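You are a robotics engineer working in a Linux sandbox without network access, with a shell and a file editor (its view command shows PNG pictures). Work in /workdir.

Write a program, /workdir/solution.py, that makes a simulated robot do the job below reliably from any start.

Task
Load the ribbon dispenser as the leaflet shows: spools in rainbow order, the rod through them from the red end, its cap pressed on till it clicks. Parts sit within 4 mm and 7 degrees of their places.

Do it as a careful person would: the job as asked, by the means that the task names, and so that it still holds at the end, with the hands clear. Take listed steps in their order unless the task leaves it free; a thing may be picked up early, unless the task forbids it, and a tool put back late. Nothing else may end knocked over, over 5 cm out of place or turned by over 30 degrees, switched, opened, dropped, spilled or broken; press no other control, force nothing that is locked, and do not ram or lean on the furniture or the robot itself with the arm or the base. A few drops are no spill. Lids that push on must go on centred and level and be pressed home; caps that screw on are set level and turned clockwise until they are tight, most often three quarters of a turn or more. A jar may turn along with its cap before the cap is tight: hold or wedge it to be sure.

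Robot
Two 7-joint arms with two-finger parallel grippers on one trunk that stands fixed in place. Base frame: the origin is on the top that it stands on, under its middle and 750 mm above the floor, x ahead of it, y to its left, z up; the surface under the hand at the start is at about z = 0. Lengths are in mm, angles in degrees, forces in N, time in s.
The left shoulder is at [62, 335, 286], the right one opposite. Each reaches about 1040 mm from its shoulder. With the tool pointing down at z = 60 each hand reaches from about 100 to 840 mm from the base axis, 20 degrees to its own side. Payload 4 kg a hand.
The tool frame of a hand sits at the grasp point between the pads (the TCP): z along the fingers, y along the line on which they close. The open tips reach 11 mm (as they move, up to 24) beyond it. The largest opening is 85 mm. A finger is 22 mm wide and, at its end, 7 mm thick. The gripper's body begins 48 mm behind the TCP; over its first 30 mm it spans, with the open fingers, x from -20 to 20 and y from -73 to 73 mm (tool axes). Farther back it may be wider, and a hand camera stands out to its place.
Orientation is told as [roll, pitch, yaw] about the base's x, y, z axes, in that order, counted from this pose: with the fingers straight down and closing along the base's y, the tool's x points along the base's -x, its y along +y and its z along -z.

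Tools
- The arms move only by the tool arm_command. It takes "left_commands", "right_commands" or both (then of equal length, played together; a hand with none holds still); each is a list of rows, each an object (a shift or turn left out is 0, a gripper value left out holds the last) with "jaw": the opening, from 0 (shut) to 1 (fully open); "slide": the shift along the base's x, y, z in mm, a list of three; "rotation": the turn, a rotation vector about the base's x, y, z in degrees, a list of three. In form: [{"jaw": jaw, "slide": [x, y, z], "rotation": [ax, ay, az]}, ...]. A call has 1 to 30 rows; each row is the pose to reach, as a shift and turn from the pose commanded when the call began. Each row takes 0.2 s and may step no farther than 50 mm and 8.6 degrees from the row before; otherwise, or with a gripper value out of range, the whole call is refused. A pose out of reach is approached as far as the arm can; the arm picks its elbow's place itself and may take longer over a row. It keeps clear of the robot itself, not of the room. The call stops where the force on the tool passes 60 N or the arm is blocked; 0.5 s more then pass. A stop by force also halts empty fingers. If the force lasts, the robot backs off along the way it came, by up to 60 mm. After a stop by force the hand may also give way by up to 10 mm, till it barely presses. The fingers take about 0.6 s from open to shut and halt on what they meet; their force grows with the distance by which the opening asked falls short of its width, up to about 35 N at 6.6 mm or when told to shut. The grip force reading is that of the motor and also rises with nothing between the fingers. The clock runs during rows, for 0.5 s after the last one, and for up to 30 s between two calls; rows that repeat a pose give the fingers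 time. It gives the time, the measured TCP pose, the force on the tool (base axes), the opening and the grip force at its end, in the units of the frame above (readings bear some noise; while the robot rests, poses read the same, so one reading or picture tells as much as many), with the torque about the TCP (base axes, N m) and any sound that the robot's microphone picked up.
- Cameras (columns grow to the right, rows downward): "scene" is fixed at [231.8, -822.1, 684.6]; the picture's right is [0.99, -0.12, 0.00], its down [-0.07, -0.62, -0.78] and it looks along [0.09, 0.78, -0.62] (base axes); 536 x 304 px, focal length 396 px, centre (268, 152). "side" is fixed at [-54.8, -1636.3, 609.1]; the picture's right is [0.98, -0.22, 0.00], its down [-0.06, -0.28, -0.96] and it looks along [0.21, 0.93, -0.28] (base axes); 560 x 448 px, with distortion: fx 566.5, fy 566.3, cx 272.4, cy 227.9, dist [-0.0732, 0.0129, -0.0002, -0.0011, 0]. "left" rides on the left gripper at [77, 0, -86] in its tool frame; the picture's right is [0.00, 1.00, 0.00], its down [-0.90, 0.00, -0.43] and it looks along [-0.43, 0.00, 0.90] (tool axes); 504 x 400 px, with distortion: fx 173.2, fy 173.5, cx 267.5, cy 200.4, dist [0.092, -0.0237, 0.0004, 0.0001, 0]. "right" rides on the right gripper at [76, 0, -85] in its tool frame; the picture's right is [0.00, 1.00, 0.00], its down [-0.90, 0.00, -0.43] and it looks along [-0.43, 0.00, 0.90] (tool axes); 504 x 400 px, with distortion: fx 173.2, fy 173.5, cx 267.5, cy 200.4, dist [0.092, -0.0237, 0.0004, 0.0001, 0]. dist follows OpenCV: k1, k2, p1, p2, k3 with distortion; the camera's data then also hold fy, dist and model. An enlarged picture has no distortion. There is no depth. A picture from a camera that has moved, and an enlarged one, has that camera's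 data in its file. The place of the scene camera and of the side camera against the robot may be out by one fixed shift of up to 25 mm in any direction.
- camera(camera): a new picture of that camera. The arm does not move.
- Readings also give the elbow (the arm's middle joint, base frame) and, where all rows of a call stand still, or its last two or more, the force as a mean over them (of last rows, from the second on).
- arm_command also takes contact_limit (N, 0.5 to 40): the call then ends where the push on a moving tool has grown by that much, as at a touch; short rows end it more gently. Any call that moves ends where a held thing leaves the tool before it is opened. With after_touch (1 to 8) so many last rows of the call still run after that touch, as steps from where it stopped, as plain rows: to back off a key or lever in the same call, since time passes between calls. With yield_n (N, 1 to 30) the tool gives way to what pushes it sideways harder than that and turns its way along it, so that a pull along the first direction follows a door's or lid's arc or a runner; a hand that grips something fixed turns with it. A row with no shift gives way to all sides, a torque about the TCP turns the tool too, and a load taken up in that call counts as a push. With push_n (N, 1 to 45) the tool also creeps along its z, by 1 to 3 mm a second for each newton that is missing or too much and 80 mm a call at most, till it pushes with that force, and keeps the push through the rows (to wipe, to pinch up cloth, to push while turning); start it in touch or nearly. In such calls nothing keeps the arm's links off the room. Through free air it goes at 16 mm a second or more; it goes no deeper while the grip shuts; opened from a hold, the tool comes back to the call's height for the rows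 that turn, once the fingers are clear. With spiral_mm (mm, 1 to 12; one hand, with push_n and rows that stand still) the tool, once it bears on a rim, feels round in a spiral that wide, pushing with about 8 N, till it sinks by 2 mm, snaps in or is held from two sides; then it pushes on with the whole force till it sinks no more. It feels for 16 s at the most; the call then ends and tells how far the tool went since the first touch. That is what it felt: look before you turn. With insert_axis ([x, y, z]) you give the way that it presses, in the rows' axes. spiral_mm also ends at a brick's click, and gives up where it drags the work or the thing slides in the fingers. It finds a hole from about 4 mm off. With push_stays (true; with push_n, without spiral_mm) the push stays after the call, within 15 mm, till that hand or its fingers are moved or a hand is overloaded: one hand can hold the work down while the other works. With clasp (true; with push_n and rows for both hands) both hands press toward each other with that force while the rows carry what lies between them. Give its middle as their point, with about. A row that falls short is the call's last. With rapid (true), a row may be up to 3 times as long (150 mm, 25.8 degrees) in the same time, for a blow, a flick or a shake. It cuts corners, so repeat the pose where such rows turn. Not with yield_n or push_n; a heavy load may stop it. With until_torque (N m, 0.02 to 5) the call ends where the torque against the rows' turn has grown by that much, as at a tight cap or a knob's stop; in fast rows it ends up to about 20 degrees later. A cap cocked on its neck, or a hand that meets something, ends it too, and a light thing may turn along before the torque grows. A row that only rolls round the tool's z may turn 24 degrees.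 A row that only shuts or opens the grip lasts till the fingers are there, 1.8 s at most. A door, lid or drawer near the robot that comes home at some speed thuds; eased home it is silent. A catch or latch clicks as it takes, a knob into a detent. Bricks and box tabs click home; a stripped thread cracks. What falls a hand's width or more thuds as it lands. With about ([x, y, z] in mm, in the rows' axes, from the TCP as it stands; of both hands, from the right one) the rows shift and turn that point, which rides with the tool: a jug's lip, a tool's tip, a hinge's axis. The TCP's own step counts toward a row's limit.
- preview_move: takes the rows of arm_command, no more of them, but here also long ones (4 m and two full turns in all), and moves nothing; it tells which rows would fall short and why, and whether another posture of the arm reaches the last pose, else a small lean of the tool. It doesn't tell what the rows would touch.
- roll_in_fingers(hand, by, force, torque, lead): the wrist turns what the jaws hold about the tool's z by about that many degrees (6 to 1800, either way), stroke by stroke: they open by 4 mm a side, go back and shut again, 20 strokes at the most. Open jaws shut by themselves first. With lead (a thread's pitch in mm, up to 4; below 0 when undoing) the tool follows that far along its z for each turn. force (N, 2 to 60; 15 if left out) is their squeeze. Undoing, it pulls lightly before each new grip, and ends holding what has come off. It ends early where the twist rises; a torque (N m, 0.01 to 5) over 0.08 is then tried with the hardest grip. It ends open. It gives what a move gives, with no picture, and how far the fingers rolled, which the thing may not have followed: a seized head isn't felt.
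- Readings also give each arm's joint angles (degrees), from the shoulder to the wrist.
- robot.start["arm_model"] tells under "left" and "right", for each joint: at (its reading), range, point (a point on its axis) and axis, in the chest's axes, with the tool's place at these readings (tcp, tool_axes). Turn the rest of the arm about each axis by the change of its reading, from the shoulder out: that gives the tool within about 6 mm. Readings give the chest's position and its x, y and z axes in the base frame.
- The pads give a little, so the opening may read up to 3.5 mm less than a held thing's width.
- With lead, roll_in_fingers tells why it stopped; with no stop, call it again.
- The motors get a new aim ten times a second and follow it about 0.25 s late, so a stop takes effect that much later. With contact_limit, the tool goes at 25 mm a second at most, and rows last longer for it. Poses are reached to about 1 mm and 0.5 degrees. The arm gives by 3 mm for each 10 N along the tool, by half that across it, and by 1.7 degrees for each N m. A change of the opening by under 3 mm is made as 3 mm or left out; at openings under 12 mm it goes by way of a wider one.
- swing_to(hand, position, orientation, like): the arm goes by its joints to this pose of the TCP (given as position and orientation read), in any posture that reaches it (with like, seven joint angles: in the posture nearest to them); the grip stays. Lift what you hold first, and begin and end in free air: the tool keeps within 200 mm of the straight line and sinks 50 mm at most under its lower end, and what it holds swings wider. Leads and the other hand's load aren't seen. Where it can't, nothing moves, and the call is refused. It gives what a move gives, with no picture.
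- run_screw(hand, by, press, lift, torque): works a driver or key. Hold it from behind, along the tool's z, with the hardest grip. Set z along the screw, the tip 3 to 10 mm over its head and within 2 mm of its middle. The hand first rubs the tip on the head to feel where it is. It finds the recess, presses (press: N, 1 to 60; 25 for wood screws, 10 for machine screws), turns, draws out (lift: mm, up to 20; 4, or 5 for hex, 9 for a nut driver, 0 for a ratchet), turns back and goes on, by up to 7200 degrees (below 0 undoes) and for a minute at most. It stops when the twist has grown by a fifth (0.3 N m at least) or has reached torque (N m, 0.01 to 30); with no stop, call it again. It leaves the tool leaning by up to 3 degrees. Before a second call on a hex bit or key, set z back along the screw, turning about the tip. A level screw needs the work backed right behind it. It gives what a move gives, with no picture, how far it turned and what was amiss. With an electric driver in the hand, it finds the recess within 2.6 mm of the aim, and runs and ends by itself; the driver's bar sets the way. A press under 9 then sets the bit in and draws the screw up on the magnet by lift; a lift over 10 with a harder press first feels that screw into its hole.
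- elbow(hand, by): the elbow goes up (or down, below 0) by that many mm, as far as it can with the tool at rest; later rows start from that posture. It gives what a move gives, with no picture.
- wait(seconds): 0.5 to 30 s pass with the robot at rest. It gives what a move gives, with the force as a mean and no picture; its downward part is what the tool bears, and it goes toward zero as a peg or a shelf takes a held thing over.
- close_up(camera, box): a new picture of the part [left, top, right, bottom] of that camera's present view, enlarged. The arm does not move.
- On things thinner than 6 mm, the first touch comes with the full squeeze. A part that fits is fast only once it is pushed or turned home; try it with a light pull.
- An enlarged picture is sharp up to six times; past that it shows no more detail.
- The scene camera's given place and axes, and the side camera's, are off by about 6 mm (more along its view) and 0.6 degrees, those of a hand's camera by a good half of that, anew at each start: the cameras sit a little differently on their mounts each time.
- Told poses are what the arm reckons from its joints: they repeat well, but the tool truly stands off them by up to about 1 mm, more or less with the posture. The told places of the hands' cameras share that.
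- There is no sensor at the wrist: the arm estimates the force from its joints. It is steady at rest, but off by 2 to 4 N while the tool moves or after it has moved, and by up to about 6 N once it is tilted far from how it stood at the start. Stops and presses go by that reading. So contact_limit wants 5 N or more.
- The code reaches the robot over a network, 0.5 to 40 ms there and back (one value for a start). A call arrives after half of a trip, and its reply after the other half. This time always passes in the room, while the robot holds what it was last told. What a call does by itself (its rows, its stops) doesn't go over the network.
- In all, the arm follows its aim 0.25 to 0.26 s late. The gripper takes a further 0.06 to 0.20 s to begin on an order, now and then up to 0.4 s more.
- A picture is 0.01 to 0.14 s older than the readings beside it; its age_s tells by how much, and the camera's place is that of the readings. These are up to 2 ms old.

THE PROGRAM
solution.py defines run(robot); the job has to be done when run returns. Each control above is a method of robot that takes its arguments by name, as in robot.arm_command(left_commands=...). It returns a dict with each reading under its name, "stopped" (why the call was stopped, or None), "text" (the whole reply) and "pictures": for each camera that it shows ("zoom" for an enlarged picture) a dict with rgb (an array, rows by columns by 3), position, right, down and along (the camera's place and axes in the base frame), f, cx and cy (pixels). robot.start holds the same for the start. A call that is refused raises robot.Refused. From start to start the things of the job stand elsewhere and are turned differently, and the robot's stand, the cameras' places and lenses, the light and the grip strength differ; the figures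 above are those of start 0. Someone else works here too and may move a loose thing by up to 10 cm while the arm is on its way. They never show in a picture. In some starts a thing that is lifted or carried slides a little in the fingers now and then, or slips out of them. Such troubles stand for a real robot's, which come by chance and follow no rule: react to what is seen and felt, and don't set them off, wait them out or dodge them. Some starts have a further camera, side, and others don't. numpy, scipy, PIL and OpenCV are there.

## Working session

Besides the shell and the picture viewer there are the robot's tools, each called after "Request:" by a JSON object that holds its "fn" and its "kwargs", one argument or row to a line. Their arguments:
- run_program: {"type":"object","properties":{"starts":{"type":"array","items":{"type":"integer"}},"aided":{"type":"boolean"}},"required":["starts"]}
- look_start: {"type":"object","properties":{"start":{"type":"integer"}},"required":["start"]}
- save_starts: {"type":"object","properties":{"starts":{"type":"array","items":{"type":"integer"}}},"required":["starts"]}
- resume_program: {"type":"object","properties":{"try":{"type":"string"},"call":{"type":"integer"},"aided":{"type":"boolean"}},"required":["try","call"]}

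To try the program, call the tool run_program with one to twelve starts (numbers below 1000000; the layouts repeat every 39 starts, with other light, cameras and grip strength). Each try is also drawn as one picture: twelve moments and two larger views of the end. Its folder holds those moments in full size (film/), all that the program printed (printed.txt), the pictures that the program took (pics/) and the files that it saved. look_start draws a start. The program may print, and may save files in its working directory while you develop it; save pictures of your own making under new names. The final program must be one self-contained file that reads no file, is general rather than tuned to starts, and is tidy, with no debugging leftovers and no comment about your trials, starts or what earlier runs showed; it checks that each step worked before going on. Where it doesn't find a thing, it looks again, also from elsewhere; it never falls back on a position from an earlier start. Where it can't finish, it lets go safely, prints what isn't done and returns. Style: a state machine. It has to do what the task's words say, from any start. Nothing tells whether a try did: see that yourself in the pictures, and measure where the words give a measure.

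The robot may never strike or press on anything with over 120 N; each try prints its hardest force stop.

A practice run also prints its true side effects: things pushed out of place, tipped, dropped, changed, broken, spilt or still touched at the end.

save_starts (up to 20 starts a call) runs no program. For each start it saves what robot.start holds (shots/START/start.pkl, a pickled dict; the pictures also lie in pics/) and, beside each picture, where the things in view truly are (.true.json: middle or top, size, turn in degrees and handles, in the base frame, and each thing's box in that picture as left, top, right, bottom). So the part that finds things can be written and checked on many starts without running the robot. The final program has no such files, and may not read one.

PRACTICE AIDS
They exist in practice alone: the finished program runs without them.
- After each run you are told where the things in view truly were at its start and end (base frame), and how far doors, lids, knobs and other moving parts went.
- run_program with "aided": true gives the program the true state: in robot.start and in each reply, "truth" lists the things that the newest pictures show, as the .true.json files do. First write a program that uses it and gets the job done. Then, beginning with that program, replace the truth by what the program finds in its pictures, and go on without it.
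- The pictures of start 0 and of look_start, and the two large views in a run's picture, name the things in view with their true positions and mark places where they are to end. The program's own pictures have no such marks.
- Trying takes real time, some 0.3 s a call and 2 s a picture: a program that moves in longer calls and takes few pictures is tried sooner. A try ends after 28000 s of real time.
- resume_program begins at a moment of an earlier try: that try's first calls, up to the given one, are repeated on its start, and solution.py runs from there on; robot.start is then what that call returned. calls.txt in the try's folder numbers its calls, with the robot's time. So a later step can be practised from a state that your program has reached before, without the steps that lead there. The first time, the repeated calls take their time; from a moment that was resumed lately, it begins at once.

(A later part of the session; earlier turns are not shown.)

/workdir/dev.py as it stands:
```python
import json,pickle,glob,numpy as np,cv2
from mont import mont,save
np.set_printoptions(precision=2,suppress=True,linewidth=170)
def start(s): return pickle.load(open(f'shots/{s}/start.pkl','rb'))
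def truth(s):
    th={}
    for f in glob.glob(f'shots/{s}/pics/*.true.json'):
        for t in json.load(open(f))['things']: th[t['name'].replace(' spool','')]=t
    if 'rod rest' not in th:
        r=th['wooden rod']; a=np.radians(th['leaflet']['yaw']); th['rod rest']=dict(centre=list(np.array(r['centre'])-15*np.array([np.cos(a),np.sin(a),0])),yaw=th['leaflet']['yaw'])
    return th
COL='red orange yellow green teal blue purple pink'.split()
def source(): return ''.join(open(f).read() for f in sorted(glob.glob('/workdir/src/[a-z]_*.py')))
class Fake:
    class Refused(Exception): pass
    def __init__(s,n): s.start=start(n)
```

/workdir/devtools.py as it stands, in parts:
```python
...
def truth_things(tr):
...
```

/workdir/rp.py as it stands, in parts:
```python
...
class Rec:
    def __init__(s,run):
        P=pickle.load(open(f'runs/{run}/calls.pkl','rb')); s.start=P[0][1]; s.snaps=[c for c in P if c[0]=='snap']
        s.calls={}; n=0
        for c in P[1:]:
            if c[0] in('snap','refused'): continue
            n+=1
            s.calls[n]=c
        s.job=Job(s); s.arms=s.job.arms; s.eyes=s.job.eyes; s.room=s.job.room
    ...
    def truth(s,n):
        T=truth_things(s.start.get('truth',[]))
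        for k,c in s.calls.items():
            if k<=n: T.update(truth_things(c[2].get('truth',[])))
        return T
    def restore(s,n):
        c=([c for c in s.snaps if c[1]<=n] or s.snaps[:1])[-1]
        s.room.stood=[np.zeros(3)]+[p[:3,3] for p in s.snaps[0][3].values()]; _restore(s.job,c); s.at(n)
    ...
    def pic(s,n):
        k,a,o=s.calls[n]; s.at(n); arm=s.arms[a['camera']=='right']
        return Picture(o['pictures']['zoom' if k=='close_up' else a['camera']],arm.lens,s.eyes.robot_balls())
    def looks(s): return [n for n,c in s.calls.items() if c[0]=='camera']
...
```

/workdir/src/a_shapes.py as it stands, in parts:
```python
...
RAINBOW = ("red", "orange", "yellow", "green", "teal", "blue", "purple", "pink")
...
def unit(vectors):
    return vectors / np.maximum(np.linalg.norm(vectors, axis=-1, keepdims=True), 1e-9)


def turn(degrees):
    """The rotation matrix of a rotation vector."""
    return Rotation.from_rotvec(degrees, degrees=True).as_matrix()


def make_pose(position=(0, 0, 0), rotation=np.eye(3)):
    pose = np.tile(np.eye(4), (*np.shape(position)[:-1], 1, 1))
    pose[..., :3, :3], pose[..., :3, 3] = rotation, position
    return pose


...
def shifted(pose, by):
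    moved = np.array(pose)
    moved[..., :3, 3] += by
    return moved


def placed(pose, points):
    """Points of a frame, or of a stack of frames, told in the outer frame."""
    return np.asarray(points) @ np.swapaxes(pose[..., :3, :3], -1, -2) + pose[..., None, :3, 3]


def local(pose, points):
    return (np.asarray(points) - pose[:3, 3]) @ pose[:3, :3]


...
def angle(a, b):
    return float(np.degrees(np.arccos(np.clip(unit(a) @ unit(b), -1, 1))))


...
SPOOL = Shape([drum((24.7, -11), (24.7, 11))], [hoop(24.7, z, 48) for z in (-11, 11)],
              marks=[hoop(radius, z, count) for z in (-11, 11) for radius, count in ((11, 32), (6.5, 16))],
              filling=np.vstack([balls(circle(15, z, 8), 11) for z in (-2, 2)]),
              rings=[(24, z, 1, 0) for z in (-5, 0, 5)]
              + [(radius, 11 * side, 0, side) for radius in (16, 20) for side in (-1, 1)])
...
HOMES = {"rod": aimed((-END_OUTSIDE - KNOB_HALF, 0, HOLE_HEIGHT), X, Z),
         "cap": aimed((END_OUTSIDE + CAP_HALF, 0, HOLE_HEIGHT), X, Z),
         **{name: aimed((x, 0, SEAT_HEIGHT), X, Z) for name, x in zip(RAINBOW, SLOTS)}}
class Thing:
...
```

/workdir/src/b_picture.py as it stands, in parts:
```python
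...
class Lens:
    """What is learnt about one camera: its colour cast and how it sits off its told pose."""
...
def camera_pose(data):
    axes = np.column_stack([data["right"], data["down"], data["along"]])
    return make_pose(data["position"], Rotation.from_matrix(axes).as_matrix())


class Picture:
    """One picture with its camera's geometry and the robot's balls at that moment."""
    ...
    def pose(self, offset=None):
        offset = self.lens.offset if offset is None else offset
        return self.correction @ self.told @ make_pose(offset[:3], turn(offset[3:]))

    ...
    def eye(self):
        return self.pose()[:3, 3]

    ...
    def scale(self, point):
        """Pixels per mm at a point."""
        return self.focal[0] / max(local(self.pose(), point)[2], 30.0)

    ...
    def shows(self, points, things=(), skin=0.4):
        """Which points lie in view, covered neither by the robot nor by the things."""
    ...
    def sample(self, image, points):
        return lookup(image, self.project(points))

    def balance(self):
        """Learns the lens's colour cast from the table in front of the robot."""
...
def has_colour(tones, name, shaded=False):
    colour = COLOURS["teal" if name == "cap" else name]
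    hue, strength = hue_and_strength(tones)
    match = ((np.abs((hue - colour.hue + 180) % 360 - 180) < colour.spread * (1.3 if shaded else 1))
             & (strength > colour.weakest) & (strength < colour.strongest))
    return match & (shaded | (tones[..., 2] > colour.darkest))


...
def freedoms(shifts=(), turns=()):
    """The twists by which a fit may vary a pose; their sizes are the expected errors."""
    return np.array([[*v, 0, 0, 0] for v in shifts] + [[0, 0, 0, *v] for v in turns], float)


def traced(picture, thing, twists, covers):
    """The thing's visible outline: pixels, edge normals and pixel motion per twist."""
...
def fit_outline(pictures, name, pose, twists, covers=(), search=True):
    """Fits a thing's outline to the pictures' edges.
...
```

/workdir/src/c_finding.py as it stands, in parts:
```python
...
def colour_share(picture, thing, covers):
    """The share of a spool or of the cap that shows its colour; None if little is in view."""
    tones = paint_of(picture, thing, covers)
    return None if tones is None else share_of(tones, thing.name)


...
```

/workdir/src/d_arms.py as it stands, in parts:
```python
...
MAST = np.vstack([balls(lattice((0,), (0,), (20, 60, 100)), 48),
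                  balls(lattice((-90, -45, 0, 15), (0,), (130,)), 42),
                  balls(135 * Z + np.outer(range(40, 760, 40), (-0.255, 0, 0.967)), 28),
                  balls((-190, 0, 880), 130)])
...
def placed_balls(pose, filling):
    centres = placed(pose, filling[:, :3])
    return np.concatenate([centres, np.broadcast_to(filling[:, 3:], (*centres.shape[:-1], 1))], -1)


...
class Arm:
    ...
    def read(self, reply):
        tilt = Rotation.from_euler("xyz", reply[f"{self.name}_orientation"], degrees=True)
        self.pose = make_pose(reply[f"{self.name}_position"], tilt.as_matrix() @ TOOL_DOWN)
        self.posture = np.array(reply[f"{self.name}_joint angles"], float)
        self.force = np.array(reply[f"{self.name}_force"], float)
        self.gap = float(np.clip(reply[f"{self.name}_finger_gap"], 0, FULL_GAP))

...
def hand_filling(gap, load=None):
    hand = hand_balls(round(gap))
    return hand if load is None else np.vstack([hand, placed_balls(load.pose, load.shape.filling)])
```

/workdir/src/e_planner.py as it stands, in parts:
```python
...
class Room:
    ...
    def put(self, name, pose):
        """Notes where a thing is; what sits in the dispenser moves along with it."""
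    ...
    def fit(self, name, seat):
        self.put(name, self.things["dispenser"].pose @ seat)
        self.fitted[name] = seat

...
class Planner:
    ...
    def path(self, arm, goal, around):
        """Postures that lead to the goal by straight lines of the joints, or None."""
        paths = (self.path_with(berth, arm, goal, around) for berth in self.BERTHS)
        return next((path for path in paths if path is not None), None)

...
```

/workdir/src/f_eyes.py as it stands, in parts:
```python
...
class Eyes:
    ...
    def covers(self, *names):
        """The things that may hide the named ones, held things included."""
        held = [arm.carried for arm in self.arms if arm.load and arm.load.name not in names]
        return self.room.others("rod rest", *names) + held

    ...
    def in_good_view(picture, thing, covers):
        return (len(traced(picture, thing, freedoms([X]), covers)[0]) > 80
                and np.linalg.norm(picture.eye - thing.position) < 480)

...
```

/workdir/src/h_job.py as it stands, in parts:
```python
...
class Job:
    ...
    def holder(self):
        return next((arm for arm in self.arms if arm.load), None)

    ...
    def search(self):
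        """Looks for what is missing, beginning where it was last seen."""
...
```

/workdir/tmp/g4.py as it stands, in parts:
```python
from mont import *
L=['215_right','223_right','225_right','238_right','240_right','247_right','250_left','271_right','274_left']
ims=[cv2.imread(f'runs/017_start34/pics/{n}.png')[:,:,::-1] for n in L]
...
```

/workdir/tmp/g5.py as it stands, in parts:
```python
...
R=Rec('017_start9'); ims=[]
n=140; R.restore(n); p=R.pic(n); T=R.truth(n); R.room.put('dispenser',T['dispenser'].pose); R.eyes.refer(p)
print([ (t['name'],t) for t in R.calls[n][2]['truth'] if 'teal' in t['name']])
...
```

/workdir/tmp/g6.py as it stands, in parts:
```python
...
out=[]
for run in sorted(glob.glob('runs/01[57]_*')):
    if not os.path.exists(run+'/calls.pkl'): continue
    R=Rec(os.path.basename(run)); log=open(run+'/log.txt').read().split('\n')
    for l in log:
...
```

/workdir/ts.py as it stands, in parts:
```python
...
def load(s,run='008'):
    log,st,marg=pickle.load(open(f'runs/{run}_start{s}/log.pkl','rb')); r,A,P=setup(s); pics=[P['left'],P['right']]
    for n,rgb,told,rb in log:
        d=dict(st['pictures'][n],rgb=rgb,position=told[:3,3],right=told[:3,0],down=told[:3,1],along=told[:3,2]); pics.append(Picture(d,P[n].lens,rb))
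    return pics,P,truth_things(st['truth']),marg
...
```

View /workdir/tmp/m.png

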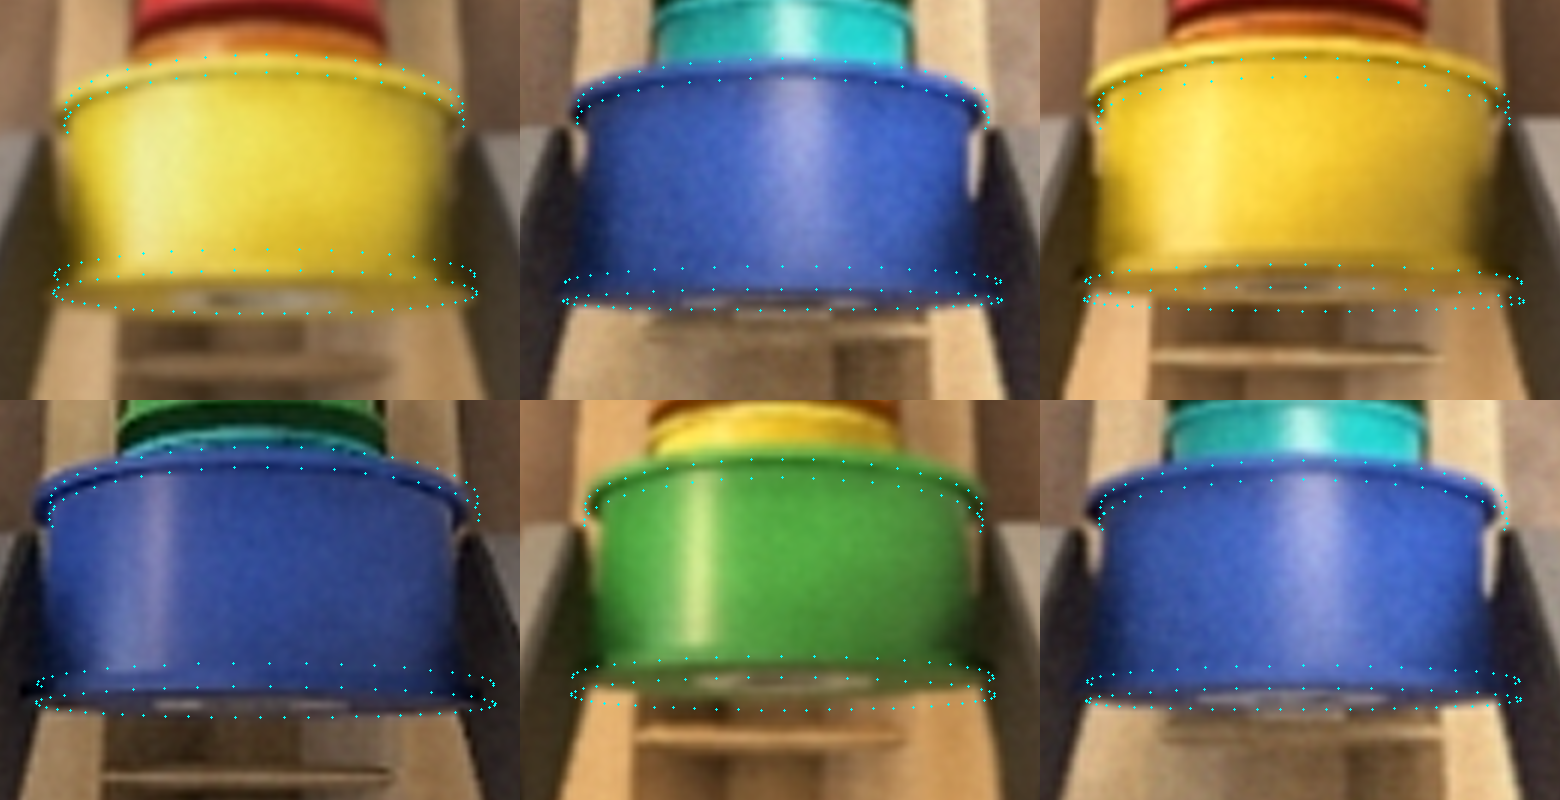

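```bash
cd /workdir && cat runs/017_start34/pics/247_right.json | head -c 700; echo; cat > tmp/g9.py <<'E'
# at_home data
from rp import *
import glob,os,json
out=[]
for run in sorted(glob.glob('runs/01[57]_*')):
    if not os.path.exists(run+'/calls.pkl'): continue
    R=Rec(os.path.basename(run)); log=open(run+'/log.txt').read().split('\n'); seen={}
    for l in log:
        m=re.search(r"#(\d+)\s+home\? (\w+) (\w+)",l)
        if m and R.calls[int(m[1])][0]=='camera': seen.setdefault(int(m[1]),[]).append(m[2])
    for n,names in seen.items():
        R.restore(n); p=R.pic(n); T=R.truth(n)
        for a in R.arms: a.load=None
        R.room.put('dispenser',T['dispenser'].pose)
        for nm in names:
            if nm!='cap': R.room.fit(nm,HOMES[nm])
        d=R.room.things['dispenser'].pose
        f=fit_outline([p],'dispenser',d,freedoms(3*np.eye(3),[.3*X,.3*Y,.7*Z]),R.eyes.covers('dispenser')); corr=d@np.linalg.inv(f.pose)
        k,a,o=R.calls[n]
        out.append((run,n,[(nm,local(d,T[nm].position)-HOMES[nm][:3,3]) for nm in names],o['pictures'][a['camera']],dict(p.lens.__dict__),p.robot_balls,corr,{k:t.pose for k,t in R.room.things.items()}))
mount=R.arms[0].mount
for pn,pos,yaw in (('247_right',(188,-188,0),-135),('250_left',(188,-188,0),-135),('271_right',(276,-125,0),-90),('274_left',(276,-125,0),-90)):
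    data=json.load(open(f'runs/017_start34/pics/{pn}.json')); data['rgb']=cv2.imread(f'runs/017_start34/pics/{pn}.png')[:,:,::-1].copy()
    first=json.load(open(f'runs/017_start34/pics/000_{pn[4:]}.json')); first['rgb']=cv2.imread(f'runs/017_start34/pics/000_{pn[4:]}.png')[:,:,::-1].copy()
    L=Lens(); Picture(first,L,MAST).balance()
    rb=placed_balls(camera_pose(data)@np.linalg.inv(mount),hand_filling(64)); p=Picture(data,L,rb)
    d=make_pose(pos,turn(yaw*Z)); th={n:d@HOMES[n] for n in RAINBOW}
    f=fit_outline([p],'dispenser',d,freedoms([10*X,10*Y,3*Z],[.3*X,.3*Y,2*Z]),[Thing(*i) for i in th.items()]); print(pn,f.quality,f.pose[:3,3]); th['dispenser']=d
    out.append(('34',pn,[('pink',np.array([0,0,14]))],data,dict(L.__dict__),rb,d@np.linalg.inv(f.pose),th))
pickle.dump(out,open('tmp/home.pkl','wb')); print(len(out))
E
./py tmp/g9.py; cat > tmp/g10.py <<'E'
from rp import *
D=pickle.load(open('tmp/home.pkl','rb')); rows=[]
for run,n,names,data,lens,rb,corr,th in D:
    L=Lens(); L.__dict__.update(lens); p=Picture(data,L,rb); p.correction=corr
    for name,err in names:
        if name=='cap': continue
        home=th['dispenser']@HOMES[name]; cov=[Thing(k,v) for k,v in th.items() if k not in(name,'rod rest')]
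        f=fit_outline([p],name,home,freedoms([4*home[:3,2],2*home[:3,1],3*Z],4*home[:3,:2].T),cov)
        g=fit_outline([p],name,shifted(home,12*Z),freedoms([7*home[:3,2],2*home[:3,1],6*Z],[20*home[:3,1],5*Z]),cov)
        rows.append((run,n,name,err,f.quality,f.count,g.quality,g.count,local(th['dispenser'],g.pose[:3,3])-HOMES[name][:3,3],angle(g.pose[:3,2],home[:3,2]),colour_share(p,Thing(name,home),cov),p.scale(home[:3,3]),angle(p.eye-home[:3,3],Z)))
pickle.dump(rows,open('tmp/home_rows.pkl','wb'))
for r in rows:
    if r[0]=='34' or r[4]<.55 or (r[6]>r[4]-.02 and r[8][2]>6): print(r[0][5:],*r[1:4],'%.2f %d %.2f %d'%r[4:8],r[8],'%.0f'%r[9],r[10] and round(r[10],2),'%.1f %.0f'%r[11:])
print(len(rows),np.percentile([r[4] for r in rows],[1,5,25,50]))
E
./py tmp/g10.py
```

```text
{"position": [136.0, -239.8, 259.6], "right": [-0.7097, 0.7045, 0.0031], "down": [0.6666, 0.6728, -0.3211], "along": [-0.2283, -0.2258, -0.9471], "f": 173.2, "cx": 267.5, "cy": 200.4, "fy": 173.5, "dist": [0.092, -0.0237, 0.0004, 0.0001, 0], "model": "radial", "age_s": 0.021}
247_right 0.7760301631111746 [ 194.8 -181.1   -1.9]
250_left 0.8659446421974007 [ 192.7 -183.5   -4.4]
271_right 0.7987214096817676 [ 276.5 -128.8   -3.4]
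274_left 0.8360313340261694 [ 274.  -125.3   -5. ]
252
015_start10 79 yellow [0.6 1.  0. ] 0.60 54 0.60 66 [ 2.4  0.6 14.3] 4 0.92 0.9 7
015_start10 191 red [-0.9 -0.2  0. ] 0.80 52 0.80 53 [ 4.3 -1.2  6.3] 2 0.92 0.7 30
015_start10 191 orange [-0.5  0.2  0. ] 0.77 67 0.81 65 [ 2.6 -2.7  7.6] 2 0.82 0.8 25
015_start10 191 yellow [ 1.1 -0.3  0. ] 0.76 55 0.76 57 [ 2.1 -1.2  7.8] 3 0.92 0.8 20
015_start10 191 teal [ 0.1 -0.5  1. ] 0.50 57 0.53 52 [-0.3  0.2 12. ] 3 0.87 0.8 12
015_start10 191 purple [ 0.1 -1.1  1. ] 0.75 57 0.73 59 [-1.  -2.6  6.1] 1 0.77 0.8 17
015_start11 120 blue [ 1.  -1.2 -0. ] 0.53 56 0.40 62 [1.6 0.3 9.5] 2 0.87 0.9 4
015_start11 184 teal [0.1 0.  0. ] 0.52 56 0.43 61 [ 0.1 -0.5  8.5] 2 0.89 0.8 27
015_start13 81 pink [ 155.3 -148.7  -28. ] 0.26 95 0.17 112 [ 1.3  0.4 10.9] 14 0.05 0.5 72
015_start13 86 pink [ 155.3 -148.7  -28. ] 0.24 95 0.24 102 [2.1 0.6 7.8] 13 0.05 0.5 72
015_start13 96 pink [ 155.3 -148.7  -28. ] 0.35 36 0.36 50 [ 1.7  0.4 11.9] 19 0.08 0.6 39
015_start13 106 pink [ 155.3 -148.7  -28. ] 0.39 103 0.39 102 [ 2.2 -1.4  4.6] 8 0.04 0.5 55
015_start13 110 pink [ 155.3 -148.7  -28. ] 0.25 96 0.22 105 [0.9 1.2 4.2] 2 0.05 0.5 72
015_start13 115 pink [ 155.3 -148.7  -28. ] 0.20 96 0.20 105 [2.  0.6 9.2] 16 0.05 0.5 72
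015_start13 120 pink [ 155.3 -148.7  -28. ] 0.19 99 0.21 102 [1.6 0.5 6.9] 10 0.05 0.5 72
015_start13 125 pink [ 155.3 -148.7  -28. ] 0.19 99 0.20 103 [1.5 0.6 8. ] 12 0.05 0.5 72
015_start13 130 pink [ 155.3 -148.7  -28. ] 0.20 97 0.20 104 [0.9 0.6 8.2] 13 0.05 0.5 72
015_start13 135 pink [ 155.3 -148.7  -28. ] 0.20 97 0.23 102 [2.  0.7 8.1] 13 0.05 0.5 72
015_start14 114 pink [ 274.8 -126.3  -28. ] 0.35 55 0.59 73 [-2.7  0.5 12. ] 11 0.08 0.8 10
015_start15 219 red [-0.8 -0.2  1. ] 0.63 56 0.61 60 [-0.2  0.6  8. ] 3 0.91 1.1 18
015_start15 221 orange [ 0.8 -0.1  0. ] 0.86 51 0.90 52 [-3.  -0.6  8.1] 8 0.48 0.6 41
015_start15 300 green [ 0.3 -0.2 -0. ] 0.54 53 0.42 62 [2.7 0.7 9.9] 3 0.92 0.8 27
015_start15 300 teal [ 0.4 -0.4 -0. ] 0.51 48 0.42 68 [-1.  -0.  14.1] 2 0.92 0.8 27
015_start16 149 purple [ 0.1 -0.9  1. ] 0.81 96 0.81 105 [ 4.5 -0.3  6. ] 4 0.96 1.0 45
015_start16 249 red [0.3 0.4 0. ] 0.88 52 0.88 52 [5.8 0.1 6.7] 5 0.92 0.8 26
015_start16 249 teal [-0.2  0.3  0. ] 0.47 52 0.41 62 [-1.6  0.2  9.7] 4 0.92 0.8 1
015_start16 249 blue [-0.9 -0.2  1. ] 0.53 56 0.58 62 [-2.5 -0.3  9.5] 3 0.91 0.8 7
015_start18 77 yellow [-0.4 -0.8  1. ] 0.81 97 0.80 105 [4.4 0.4 6.2] 5 0.96 1.1 47
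015_start18 169 teal [-0.2 -0.7 -0. ] 0.52 56 0.44 63 [ 0.1 -1.3 10.4] 3 0.87 0.8 26
015_start18 169 blue [ 0.  -0.2  1. ] 0.54 50 0.40 52 [-0.4 -0.4  9.9] 1 0.87 0.8 25
015_start18 169 purple [-0.1 -0.6 -0. ] 0.47 56 0.45 63 [-0.5 -0.7  9.1] 2 0.87 0.8 26
015_start18 248 green [0.8 0.1 0. ] 0.54 56 0.40 63 [ 0.4 -0.5  9.7] 0 0.92 0.9 25
015_start2 175 red [0.6 0.5 0. ] 0.72 57 0.75 50 [-1.8  1.5  6.4] 5 0.81 1.0 7
015_start2 255 red [-0.4  0.7  0. ] 0.48 52 0.55 64 [ 0.3  1.2 11.1] 0 0.81 1.1 7
015_start2 255 orange [0.3 0.5 0. ] 0.56 56 0.61 60 [ 0.4 -0.3  8.1] 1 0.79 1.0 8
015_start4 68 yellow [-0.4 -0.   0. ] 0.81 95 0.79 104 [ 4.7 -0.2  6.2] 5 0.96 1.1 46
015_start4 120 blue [-0.6  0.2  0. ] 0.53 56 0.52 60 [0.5 0.4 7.6] 2 0.87 0.9 5
015_start4 158 teal [0.5 0.3 0. ] 0.55 56 0.39 54 [ 0.2  0.9 12.2] 0 0.87 0.8 26
015_start6 11 purple [-319.4 -145.9  -28. ] 0.24 93 0.30 102 [3.4 0.7 7.3] 17 0.04 0.5 54
015_start6 14 purple [-319.4 -145.9  -28. ] 0.04 52 0.14 65 [ 4.7  0.2 11.6] 1 0.08 0.6 31
015_start6 55 pink [181.9  82.5 -28. ] 0.28 92 0.30 108 [-3.1 -0.2 10.3] 27 0.07 0.6 74
015_start6 172 pink [ 0.8 -0.5  0. ] 0.55 54 0.72 73 [ 1.8  0.  16.3] 0 0.92 0.6 21
015_start6 174 orange [-0.4 -0.8  0. ] 0.83 54 0.82 53 [ 4.2 -0.7  7.4] 1 0.92 0.7 29
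015_start6 174 yellow [ 0.6 -0.2  1. ] 0.85 64 0.85 56 [ 3.9 -0.7  7.8] 1 0.93 0.8 23
015_start6 174 teal [-0.7 -0.5  0. ] 0.63 57 0.64 62 [ 2.  -0.5  9. ] 2 0.92 0.8 10
015_start6 174 blue [ 0.2 -1.   1. ] 0.46 57 0.37 61 [ 0.5 -1.2  7.9] 1 0.87 0.9 4
015_start6 174 purple [ 0.2 -0.2  0. ] 0.46 57 0.40 59 [ 0.4 -0.9  6.2] 2 0.87 0.9 6
015_start6 261 red [0. 1. 1.] 0.53 56 0.56 62 [ 0.1 -0.3 10.4] 1 0.84 1.1 6
015_start6 261 purple [-0.6 -0.2  0. ] 0.89 51 0.90 53 [-2.3  0.9  7.4] 8 0.92 0.7 39
015_start7 15 yellow [ 324.3 -200.7  -28. ] 0.32 86 0.40 95 [-0.9 -2.6  7. ] 20 0.05 0.7 49
015_start7 19 yellow [ 324.3 -200.7  -28. ] 0.17 51 0.16 56 [-6.5  0.1 12.4] 13 0.08 0.6 33
015_start7 103 green [-0.3  0.7  1. ] 0.53 54 0.43 54 [-1.2 -0.3  9.4] 6 0.92 0.9 6
015_start7 258 teal [0.5 0.  0. ] 0.52 56 0.42 61 [ 0.7 -0.6  8.8] 3 0.87 0.8 27
015_start8 87 pink [ 234.5 -217.9  -28. ] 0.19 92 0.19 102 [3.8 1.2 7.2] 4 0.05 0.6 66
015_start8 94 pink [ 234.5 -217.9  -28. ] 0.20 92 0.19 99 [5.1 1.3 5.6] 2 0.05 0.6 66
015_start8 102 pink [ 234.5 -217.9  -28. ] 0.17 95 0.25 97 [3.9 1.8 3.9] 7 0.05 0.6 67
015_start8 109 pink [ 234.5 -217.9  -28. ] 0.20 92 0.19 103 [5.  1.4 6.7] 4 0.05 0.6 66
015_start8 117 pink [ 234.5 -217.9  -28. ] 0.20 92 0.21 104 [4.9 1.5 8.3] 7 0.05 0.6 66
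015_start8 125 pink [ 234.5 -217.9  -28. ] 0.20 92 0.24 99 [3.5 1.9 4.9] 4 0.05 0.6 66
015_start8 132 pink [ 234.5 -217.9  -28. ] 0.18 92 0.19 103 [4.9 1.6 7.3] 5 0.05 0.6 66
015_start8 139 pink [ 234.5 -217.9  -28. ] 0.20 92 0.21 99 [4.1 1.4 6.2] 3 0.05 0.6 66
017_start10 131 teal [-0.8 -0.1  1. ] 0.83 94 0.82 104 [4.2 0.1 6. ] 4 0.96 1.1 45
017_start10 193 yellow [0.2 0.1 1. ] 0.60 56 0.60 64 [ 0.1  0.1 11.6] 3 0.92 0.8 14
017_start10 193 green [0.8 0.1 0. ] 0.36 56 0.44 62 [-0.4  0.   8.4] 2 0.92 0.8 13
017_start11 120 blue [ 0.8  0.2 -0. ] 0.41 54 0.40 62 [ 2.4 -0.6  9.8] 2 0.91 0.9 5
017_start11 176 green [-0.2  0.2  1. ] 0.87 51 0.86 54 [ 2.  -0.2  9. ] 8 0.92 0.8 31
017_start11 176 purple [-0.7  0.1  0. ] 0.68 56 0.74 58 [ 2.5 -0.1  8.7] 4 0.92 1.0 10
017_start13 69 yellow [-0.4 -0.   0. ] 0.67 56 0.65 60 [-0.6  0.7  7.5] 1 0.92 0.9 7
017_start13 87 green [0.7 0.5 1. ] 0.50 54 0.54 62 [1.8 0.8 9.6] 3 0.92 0.9 7
017_start14 171 red [ 0.4 -0.4 -0. ] 0.57 49 0.65 51 [-1.2  1.1  9.1] 1 0.79 1.1 6
017_start14 171 teal [ 0.5  0.5 -0. ] 0.87 52 0.86 52 [-2.6  1.2  6. ] 2 0.92 0.8 30
017_start14 251 orange [1.3 0.6 0. ] 0.71 56 0.76 56 [3.4 1.3 7.6] 1 0.64 0.9 18
017_start14 251 green [0.6 0.1 0. ] 0.49 52 0.51 52 [ 1.  -1.2 11. ] 1 0.92 0.8 11
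017_start14 251 teal [1.5 0.6 0. ] 0.57 55 0.57 64 [-1.8  2.3 11. ] 3 0.87 0.8 12
017_start14 251 purple [1.  1.1 1. ] 0.77 79 0.75 56 [-0.2  2.   6.6] 4 0.83 0.8 23
017_start17 75 yellow [-0.2 -0.5  0. ] 0.80 98 0.80 105 [ 4.7 -0.1  6.6] 4 0.96 1.0 45
017_start17 112 teal [-0.6 -0.1  1. ] 0.87 97 0.87 105 [4.5 0.2 6.5] 4 0.96 1.0 46
017_start21 47 red [-0.4  0.8  1. ] 0.43 56 0.45 66 [ 1.9 -0.2 12.2] 1 0.87 0.9 6
017_start21 152 purple [ 1.1 -0.1  1. ] 0.81 96 0.79 105 [ 5.3 -0.3  6.4] 4 0.96 1.0 46
017_start21 173 blue [ 0.4 -0.1 -0. ] 0.52 53 0.36 64 [ 1.3  0.2 12.8] 2 0.86 0.8 22
017_start21 173 pink [ 1.1 -0.1 -0. ] 0.43 53 0.43 64 [ 1.1 -0.2 12.1] 5 0.92 0.9 22
017_start21 256 purple [ 0.2 -0.4  1. ] 0.52 55 0.43 51 [-0.6 -0.1 10.5] 1 0.92 0.9 24
017_start22 245 orange [0.8 0.7 0. ] 0.75 55 0.75 57 [2.8 2.5 7.2] 1 0.74 0.9 18
017_start22 245 green [0.5 0.5 0. ] 0.50 52 0.50 63 [-0.8  0.4  9.2] 3 0.92 0.8 12
017_start22 245 blue [0.1 0.3 1. ] 0.74 56 0.72 58 [-1.5  2.6  7.1] 1 0.92 0.8 18
017_start38 186 red [-0.8 -0.9  0. ] 0.64 56 0.67 50 [-1.1 -1.2  9.5] 1 0.86 1.0 13
017_start38 186 orange [ 1.  -0.8  1. ] 0.53 56 0.61 57 [-3.6 -0.9 11. ] 6 0.8 0.9 15
017_start38 279 green [-0.1 -0.7  0. ] 0.86 51 0.85 52 [ 4.2 -1.7  6.3] 1 0.92 0.8 33
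017_start38 279 purple [-1.4  0.6  0. ] 0.68 56 0.71 60 [ 2.  -2.2  8.2] 3 0.87 1.0 15
017_start38 279 pink [0.4 0.2 0. ] 0.66 56 0.82 55 [ 1.3 -1.1 12.4] 1 0.89 1.1 11
017_start4 120 blue [0.4 0.  0. ] 0.48 56 0.48 60 [0.9 0.6 8.5] 2 0.89 0.9 5
017_start8 118 blue [-0.2  0.7  1. ] 0.56 56 0.55 64 [ 3.  -0.2  9.3] 7 0.87 0.9 4
017_start8 181 yellow [0.4 0.2 1. ] 0.88 52 0.88 52 [ 6.3 -1.2  8.2] 0 0.92 0.7 37
017_start8 181 green [0.5 0.  0. ] 0.88 52 0.87 52 [ 3.9 -1.2  6.1] 1 0.92 0.8 31
017_start8 181 teal [0.7 0.7 0. ] 0.84 62 0.85 53 [ 4.  -1.3  7.5] 1 0.92 0.9 25
017_start8 181 purple [-0.1  0.5  0. ] 0.72 56 0.74 58 [ 2.6 -1.2  7.4] 4 0.92 1.0 11
017_start9 71 yellow [-0.5 -0.6  0. ] 0.77 98 0.75 105 [4.9 0.2 6.1] 4 0.96 1.0 47
017_start9 207 yellow [-0.5 -0.6  0. ] 0.68 56 0.69 60 [0.9 2.7 7. ] 1 0.92 0.7 18
017_start9 207 green [-0.4 -0.4  1. ] 0.53 54 0.50 64 [ 2.4  0.7 11.2] 6 0.92 0.8 15
017_start9 207 teal [-0.3 -0.2  1. ] 0.54 54 0.59 64 [-1.7  0.7 11.4] 1 0.92 0.8 14
017_start9 289 orange [0.2 1.  0. ] 0.82 60 0.80 52 [5.9 1.  7.9] 5 0.8 0.8 35
 247_right pink [ 0  0 14] 0.60 49 0.58 72 [ 0.8 -0.4 13.3] 11 0.92 0.8 3
 250_left pink [ 0  0 14] 0.54 51 0.59 73 [ 1.2 -0.3  8.9] 19 0.91 0.6 44
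 271_right pink [ 0  0 14] 0.00 0 0.54 47 [ 0.4  0.2 14.9] 7 None 0.7 35
 274_left pink [ 0  0 14] 0.52 46 0.62 55 [ 1.9  0.5 15.8] 8 0.91 0.8 13
528 [0.2 0.4 0.7 0.8]
```

```bash
cd /workdir && cat > tmp/g11.py <<'E'
# dispenser views: lengthwise evidence against errors
from rp import *
import glob,os
rows=[]; rng=np.random.default_rng(0); side=[]
runs=[r for r in sorted(glob.glob('runs/01[57]_*')) if os.path.exists(r+'/calls.pkl')][int(sys.argv[1])::2]
for run in runs:
    R=Rec(os.path.basename(run))
    for n in R.looks()[6:]:
        R.restore(n); T=truth_things(R.calls[n][2]['truth'])
        if 'dispenser' not in T or 'dispenser' not in R.room.things: continue
        st=[c for c in R.snaps if c[1]<=n]; state=st[-1][7]['state'] if st else ''
        if state=='seat' and R.job.holder and R.job.holder.gap>56: R.room.fit(R.job.holder.load.name,HOMES[R.job.holder.load.name]); R.job.holder.load=None
        p=R.pic(n); d=T['dispenser']; R.room.put('dispenser',d.pose); cov=R.eyes.covers('dispenser')
        if not R.eyes.in_good_view(p,d,cov): continue
        px,no,mo=traced(p,d,freedoms([d.pose[:3,0]]),cov); k=np.abs((mo[0]*no).sum(1))
        prior=shifted(d.pose,d.pose[:3,0]*rng.normal()*1.5)
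        f=fit_outline([p],'dispenser',prior,freedoms([15*d.pose[:3,0],8*d.pose[:3,1]],[3*Z]),cov)
        g=fit_outline([p],'dispenser',prior,freedoms([4*d.pose[:3,0],4*d.pose[:3,1]],[1.5*Z]),cov)
        rows.append((run[5:],n,state,len(px),(k>.25).sum(),f.quality,local(d.pose,f.pose[:3,3])[0],g.quality,local(d.pose,g.pose[:3,3])[0],p.scale(d.position)))
        for name in R.room.fitted:
            if name in RAINBOW:
                h=R.room.things[name]; s=abs(unit(p.eye-h.position)@d.pose[:3,1])
                if s>.55 and p.scale(h.position)>.45 and colour_share(p,h,R.eyes.covers(name)) is not None:
                    k,a,o=R.calls[n]; side.append((run[5:],n,name,o['pictures'][a['camera']],dict(p.lens.__dict__),p.robot_balls,d.pose@np.linalg.inv(g.pose),{k:t.pose for k,t in R.room.things.items()}))
pickle.dump((rows,side),open(f'tmp/disp{sys.argv[1]}.pkl','wb'))
E
export OMP_NUM_THREADS=1 OPENBLAS_NUM_THREADS=1; ./py tmp/g11.py 0 & ./py tmp/g11.py 1; wait; cat > tmp/g12.py <<'E'
import pickle,numpy as np
rows=sum((pickle.load(open(f'tmp/disp{i}.pkl','rb'))[0] for i in(0,1)),[]); print(len(rows))
for lo,hi in((0,10),(10,20),(20,30),(30,40),(40,50),(50,65),(65,90),(90,999)):
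    r=[x for x in rows if lo<=x[4]<hi]
    print(lo,hi,len(r),'seat',sum(x[2]=='seat' for x in r),'loose>4:',sum(abs(x[6])>4 for x in r),'close>4:',sum(abs(x[8])>4 for x in r),'rms %.1f'%np.sqrt(np.mean([x[8]**2 for x in r] or [0])))
for x in rows:
    if x[4]>=25 and max(abs(x[6]),abs(x[8]))>4: print(*x[:5],np.round(x[5:],2).tolist())
E
./py tmp/g12.py | head -50
```

```text
808
0 10 2 seat 0 loose>4: 0 close>4: 0 rms 0.8
10 20 1 seat 0 loose>4: 0 close>4: 0 rms 0.2
20 30 11 seat 5 loose>4: 2 close>4: 1 rms 2.0
30 40 3 seat 0 loose>4: 0 close>4: 0 rms 2.7
40 50 23 seat 2 loose>4: 0 close>4: 0 rms 1.7
50 65 67 seat 6 loose>4: 0 close>4: 0 rms 1.3
65 90 134 seat 55 loose>4: 1 close>4: 1 rms 1.2
90 999 567 seat 102 loose>4: 0 close>4: 0 rms 1.1
015_start4 105 fetch 150 26 [0.8, -4.12, 0.79, -4.05, 0.55]
015_start2 126 seat 120 26 [0.68, -6.95, 0.75, 0.84, 1.16]
017_start21 32 fetch 221 79 [0.8, 5.22, 0.8, 5.19, 1.0]
```

```bash
cd /workdir && cat > tmp/g13.py <<'E'
from rp import *
D=sum((pickle.load(open(f'tmp/disp{i}.pkl','rb'))[1] for i in(0,1)),[]); print(len(D)); rows=[]
H=[(r,n,nm[0][0],*x) for r,n,nm,*x in pickle.load(open('tmp/home.pkl','rb')) if r=='34']
rng=np.random.default_rng(0)
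for run,n,name,data,lens,rb,corr,th in D[::2]:
    L=Lens(); L.__dict__.update(lens); p=Picture(data,L,rb); p.correction=corr
    home=th['dispenser']@HOMES[name]; cov=[Thing(k,v) for k,v in th.items() if k not in(name,'rod rest')]
    s=abs(unit(p.eye-home[:3,3])@th['dispenser'][:3,1]); r=[]
    for sink in (0,12):
        h=shifted(home,-sink*Z)
        f=fit_outline([p],name,shifted(h,7*Z),freedoms([4*home[:3,2],1.5*home[:3,1],9*Z],[12*home[:3,1],4*Z]),cov)
        r+=[f.quality,f.count,f.pose[2,3]-h[2,3],angle(f.pose[:3,2],home[:3,2])]
    rows.append((run,n,name,s,p.scale(home[:3,3]),*r))
A=np.array([r[3:] for r in rows]); print(len(A))
for lo,hi in((.55,.65),(.65,.75),(.75,1)):
    B=A[(A[:,0]>lo)&(A[:,0]<=hi)&(A[:,3]>=25)]; print(lo,len(B),'q',np.percentile(B[:,2],[2,10,50]).round(2).tolist(),'rise',np.percentile(B[:,4],[0,2,50,98,100]),'tilt',np.percentile(B[:,5],[50,98,100]),'sunk',np.percentile(B[:,8],[0,2,50,98,100]))
for r in rows:
    if r[6]>=25 and (abs(r[7])>5 or r[8]>10 or r[5]<.4): print(*r[:3],np.round(r[3:],2).tolist())
E
./py tmp/g13.py | head -30
```

```text
791
396
0.55 210 q [0.4, 0.51, 0.71] rise [-2.1 -1.4  1.3 10.4 12.7] tilt [2.5 7.9 8.6] sunk [ 6.7  7.3 11.  14.  15.1]
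0.65 141 q [0.31, 0.38, 0.63] rise [-2.1 -1.4  2.5 10.8 12.3] tilt [ 2.6 14.8 15.2] sunk [ 6.   8.4 11.9 13.9 15.3]
0.75 40 q [0.34, 0.41, 0.5] rise [-0.6 -0.5  8.8 13.7 18.1] tilt [2.8 6.2 6.3] sunk [ 5.7  7.  12.1 13.3 13.4]
015_start10 338 green [0.62, 1.24, 0.35, 26.0, 1.63, 5.54, 0.3, 27.0, 13.19, 5.07]
015_start15 233 red [0.59, 0.58, 0.41, 57.0, 5.91, 1.49, 0.46, 55.0, 13.85, 1.13]
015_start15 233 green [0.57, 0.63, 0.59, 56.0, 5.05, 5.47, 0.73, 52.0, 10.21, 2.97]
015_start15 233 orange [0.59, 0.59, 0.36, 60.0, 6.39, 3.15, 0.34, 55.0, 13.64, 1.7]
015_start15 236 yellow [0.76, 0.6, 0.54, 64.0, 12.51, 6.02, 0.76, 50.0, 11.39, 4.99]
015_start15 236 orange [0.77, 0.59, 0.46, 62.0, 9.54, 0.72, 0.53, 51.0, 12.53, 1.57]
015_start15 242 yellow [0.76, 0.6, 0.49, 63.0, 10.52, 6.3, 0.74, 51.0, 12.44, 5.34]
015_start15 242 orange [0.77, 0.59, 0.46, 62.0, 10.71, 0.96, 0.57, 50.0, 12.39, 1.09]
015_start15 244 yellow [0.76, 0.6, 0.49, 63.0, 10.52, 6.14, 0.72, 51.0, 12.48, 5.45]
015_start15 244 orange [0.77, 0.59, 0.48, 61.0, 10.19, 0.95, 0.57, 50.0, 12.07, 1.42]
015_start15 246 yellow [0.76, 0.6, 0.48, 60.0, 8.74, 5.95, 0.78, 50.0, 11.64, 5.7]
015_start15 246 orange [0.77, 0.59, 0.46, 62.0, 9.45, 1.02, 0.57, 50.0, 11.65, 1.11]
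015_start15 248 yellow [0.76, 0.6, 0.49, 63.0, 9.1, 5.72, 0.75, 51.0, 11.82, 4.37]
015_start15 248 orange [0.77, 0.59, 0.48, 61.0, 9.63, 1.16, 0.53, 53.0, 12.63, 1.83]
015_start15 250 yellow [0.77, 0.6, 0.54, 60.0, 8.92, 5.41, 0.75, 50.0, 11.96, 5.11]
015_start15 250 orange [0.77, 0.59, 0.49, 59.0, 7.58, 1.35, 0.6, 50.0, 12.54, 1.73]
015_start15 252 yellow [0.77, 0.6, 0.55, 60.0, 8.45, 5.37, 0.73, 50.0, 11.72, 4.9]
015_start15 252 orange [0.77, 0.59, 0.5, 49.0, 8.37, 0.76, 0.63, 50.0, 12.38, 1.73]
015_start15 254 yellow [0.77, 0.6, 0.52, 60.0, 8.27, 5.3, 0.71, 51.0, 12.24, 5.16]
015_start15 254 orange [0.77, 0.58, 0.47, 58.0, 8.49, 1.47, 0.59, 52.0, 12.56, 1.54]
015_start15 256 yellow [0.77, 0.6, 0.54, 58.0, 6.64, 2.2, 0.72, 50.0, 12.26, 2.0]
015_start15 256 orange [0.77, 0.58, 0.48, 60.0, 8.85, 1.65, 0.58, 52.0, 12.13, 1.79]
015_start15 258 yellow [0.77, 0.6, 0.51, 59.0, 9.49, 4.85, 0.72, 51.0, 12.81, 3.8]
015_start15 258 orange [0.78, 0.58, 0.47, 57.0, 5.78, 2.37, 0.57, 52.0, 12.62, 1.59]
015_start15 260 yellow [0.77, 0.6, 0.51, 59.0, 9.53, 4.22, 0.66, 51.0, 12.69, 3.95]Exception ignored on flushing sys.stdout:
BrokenPipeError: [Errno 32] Broken pipe
```

```bash
cd /workdir && cat > tmp/g14.py <<'E'
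from rp import *
D=sum((pickle.load(open(f'tmp/disp{i}.pkl','rb'))[1] for i in(0,1)),[])
D+=[(r,n,a,*x) for r,n,nm,*x in pickle.load(open('tmp/home.pkl','rb')) for a,e in nm if a!='cap' and (np.abs(e).max()<4 or r=='34')]
rows=[]
for run,n,name,data,lens,rb,corr,th in D:
    L=Lens(); L.__dict__.update(lens); p=Picture(data,L,rb); p.correction=corr
    home=th['dispenser']@HOMES[name]; cov=[Thing(k,v) for k,v in th.items() if k not in(name,'rod rest')]
    pts=placed(shifted(home,11*Z),SPOOL.paint); seen=p.shows(pts,[Thing(name,home),*cov],skin=-3.5)
    sh=has_colour(p.sample(p.tones,pts[seen]),name).mean() if seen.any() else 0
    rows.append((run,n,name,seen.sum(),sh,angle(p.eye-home[:3,3],Z),abs(unit(p.eye-home[:3,3])@home[:3,1]),p.scale(home[:3,3])))
A=np.array([r[3:] for r in rows])
for lo in range(0,70,10):
    B=A[(A[:,2]>=lo)&(A[:,2]<lo+10)]; print(lo,len(B),'count',np.percentile(B[:,0],[5,50,95]))
print((A[:,0]>=12).sum())
for r in [r for r in rows if r[0]=='34' or (r[3]>=12 and r[4]>.2)][-30:]: print(*r[:4],np.round(r[4:],2).tolist())
E
./py tmp/g14.py
```

```text
0 28 count [73. 73. 73.]
10 56 count [73. 73. 73.]
20 141 count [73. 73. 73.]
30 205 count [70.6 73.  73. ]
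40 545 count [60.2 73.  73. ]
50 280 count [25. 73. 73.]
60 34 count [ 6.  68.5 73. ]
1274
runs/017_start8 261 teal 73 [0.73, 27.3, 0.1, 0.83]
runs/017_start8 261 blue 73 [0.59, 33.31, 0.1, 0.76]
runs/017_start8 261 purple 73 [0.52, 38.63, 0.09, 0.71]
runs/017_start8 261 pink 73 [0.45, 43.17, 0.09, 0.66]
runs/017_start9 37 red 73 [0.29, 45.7, 0.01, 1.01]
runs/017_start9 54 orange 73 [0.23, 46.5, 0.01, 1.01]
runs/017_start9 71 yellow 73 [0.27, 46.68, 0.02, 1.01]
runs/017_start9 92 green 73 [0.29, 46.25, 0.01, 1.01]
runs/017_start9 127 teal 73 [0.25, 46.36, 0.0, 1.07]
runs/017_start9 159 blue 73 [0.25, 45.11, 0.01, 1.07]
runs/017_start9 179 purple 73 [0.3, 46.11, 0.01, 1.01]
runs/017_start9 207 orange 70 [0.7, 22.67, 0.23, 0.73]
runs/017_start9 207 yellow 73 [0.74, 18.05, 0.23, 0.75]
runs/017_start9 207 green 73 [0.79, 14.68, 0.24, 0.76]
runs/017_start9 207 teal 73 [0.73, 13.95, 0.24, 0.77]
runs/017_start9 207 blue 73 [0.68, 16.3, 0.24, 0.79]
runs/017_start9 207 purple 73 [0.68, 20.5, 0.23, 0.81]
runs/017_start9 207 pink 73 [0.36, 25.24, 0.22, 0.82]
runs/017_start9 209 red 73 [0.48, 27.2, 0.35, 0.77]
runs/017_start9 289 red 73 [0.36, 38.16, 0.42, 0.76]
runs/017_start9 289 orange 73 [0.45, 34.73, 0.44, 0.77]
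runs/017_start9 289 yellow 73 [0.52, 31.57, 0.45, 0.77]
runs/017_start9 289 green 73 [0.58, 29.2, 0.47, 0.78]
runs/017_start9 289 teal 73 [0.58, 28.08, 0.47, 0.78]
runs/017_start9 289 blue 73 [0.48, 28.51, 0.47, 0.79]
runs/017_start9 289 purple 73 [0.55, 30.36, 0.46, 0.79]
34 247_right pink 73 [0.82, 3.3, 0.0, 0.81]
34 250_left pink 73 [0.93, 44.28, 0.01, 0.61]
34 271_right pink 38 [0.95, 34.93, 0.4, 0.74]
34 274_left pink 73 [0.79, 13.4, 0.17, 0.78]
```

```bash
cd /workdir && sed -i 's/seen=p.shows(pts,\[Thing(name,home),\*cov\],skin=-3.5)/seen=p.shows(pts,cov)\&~Thing(name,home).hides(p.eye,2*pts-p.eye,-3.5)/' tmp/g14.py && ./py tmp/g14.py
```

```text
0 28 count [0. 0. 0.]
10 56 count [0.  0.  6.8]
20 141 count [ 0. 12. 15.]
30 205 count [ 0. 18. 18.]
40 545 count [ 1.2 21.  33. ]
50 280 count [ 0. 33. 38.]
60 34 count [ 0.  38.  42.3]
1061
34 247_right pink 0 [0.0, 3.3, 0.0, 0.81]
34 250_left pink 2 [1.0, 44.28, 0.01, 0.61]
34 271_right pink 15 [0.87, 34.93, 0.4, 0.74]
34 274_left pink 0 [0.0, 13.4, 0.17, 0.78]
```

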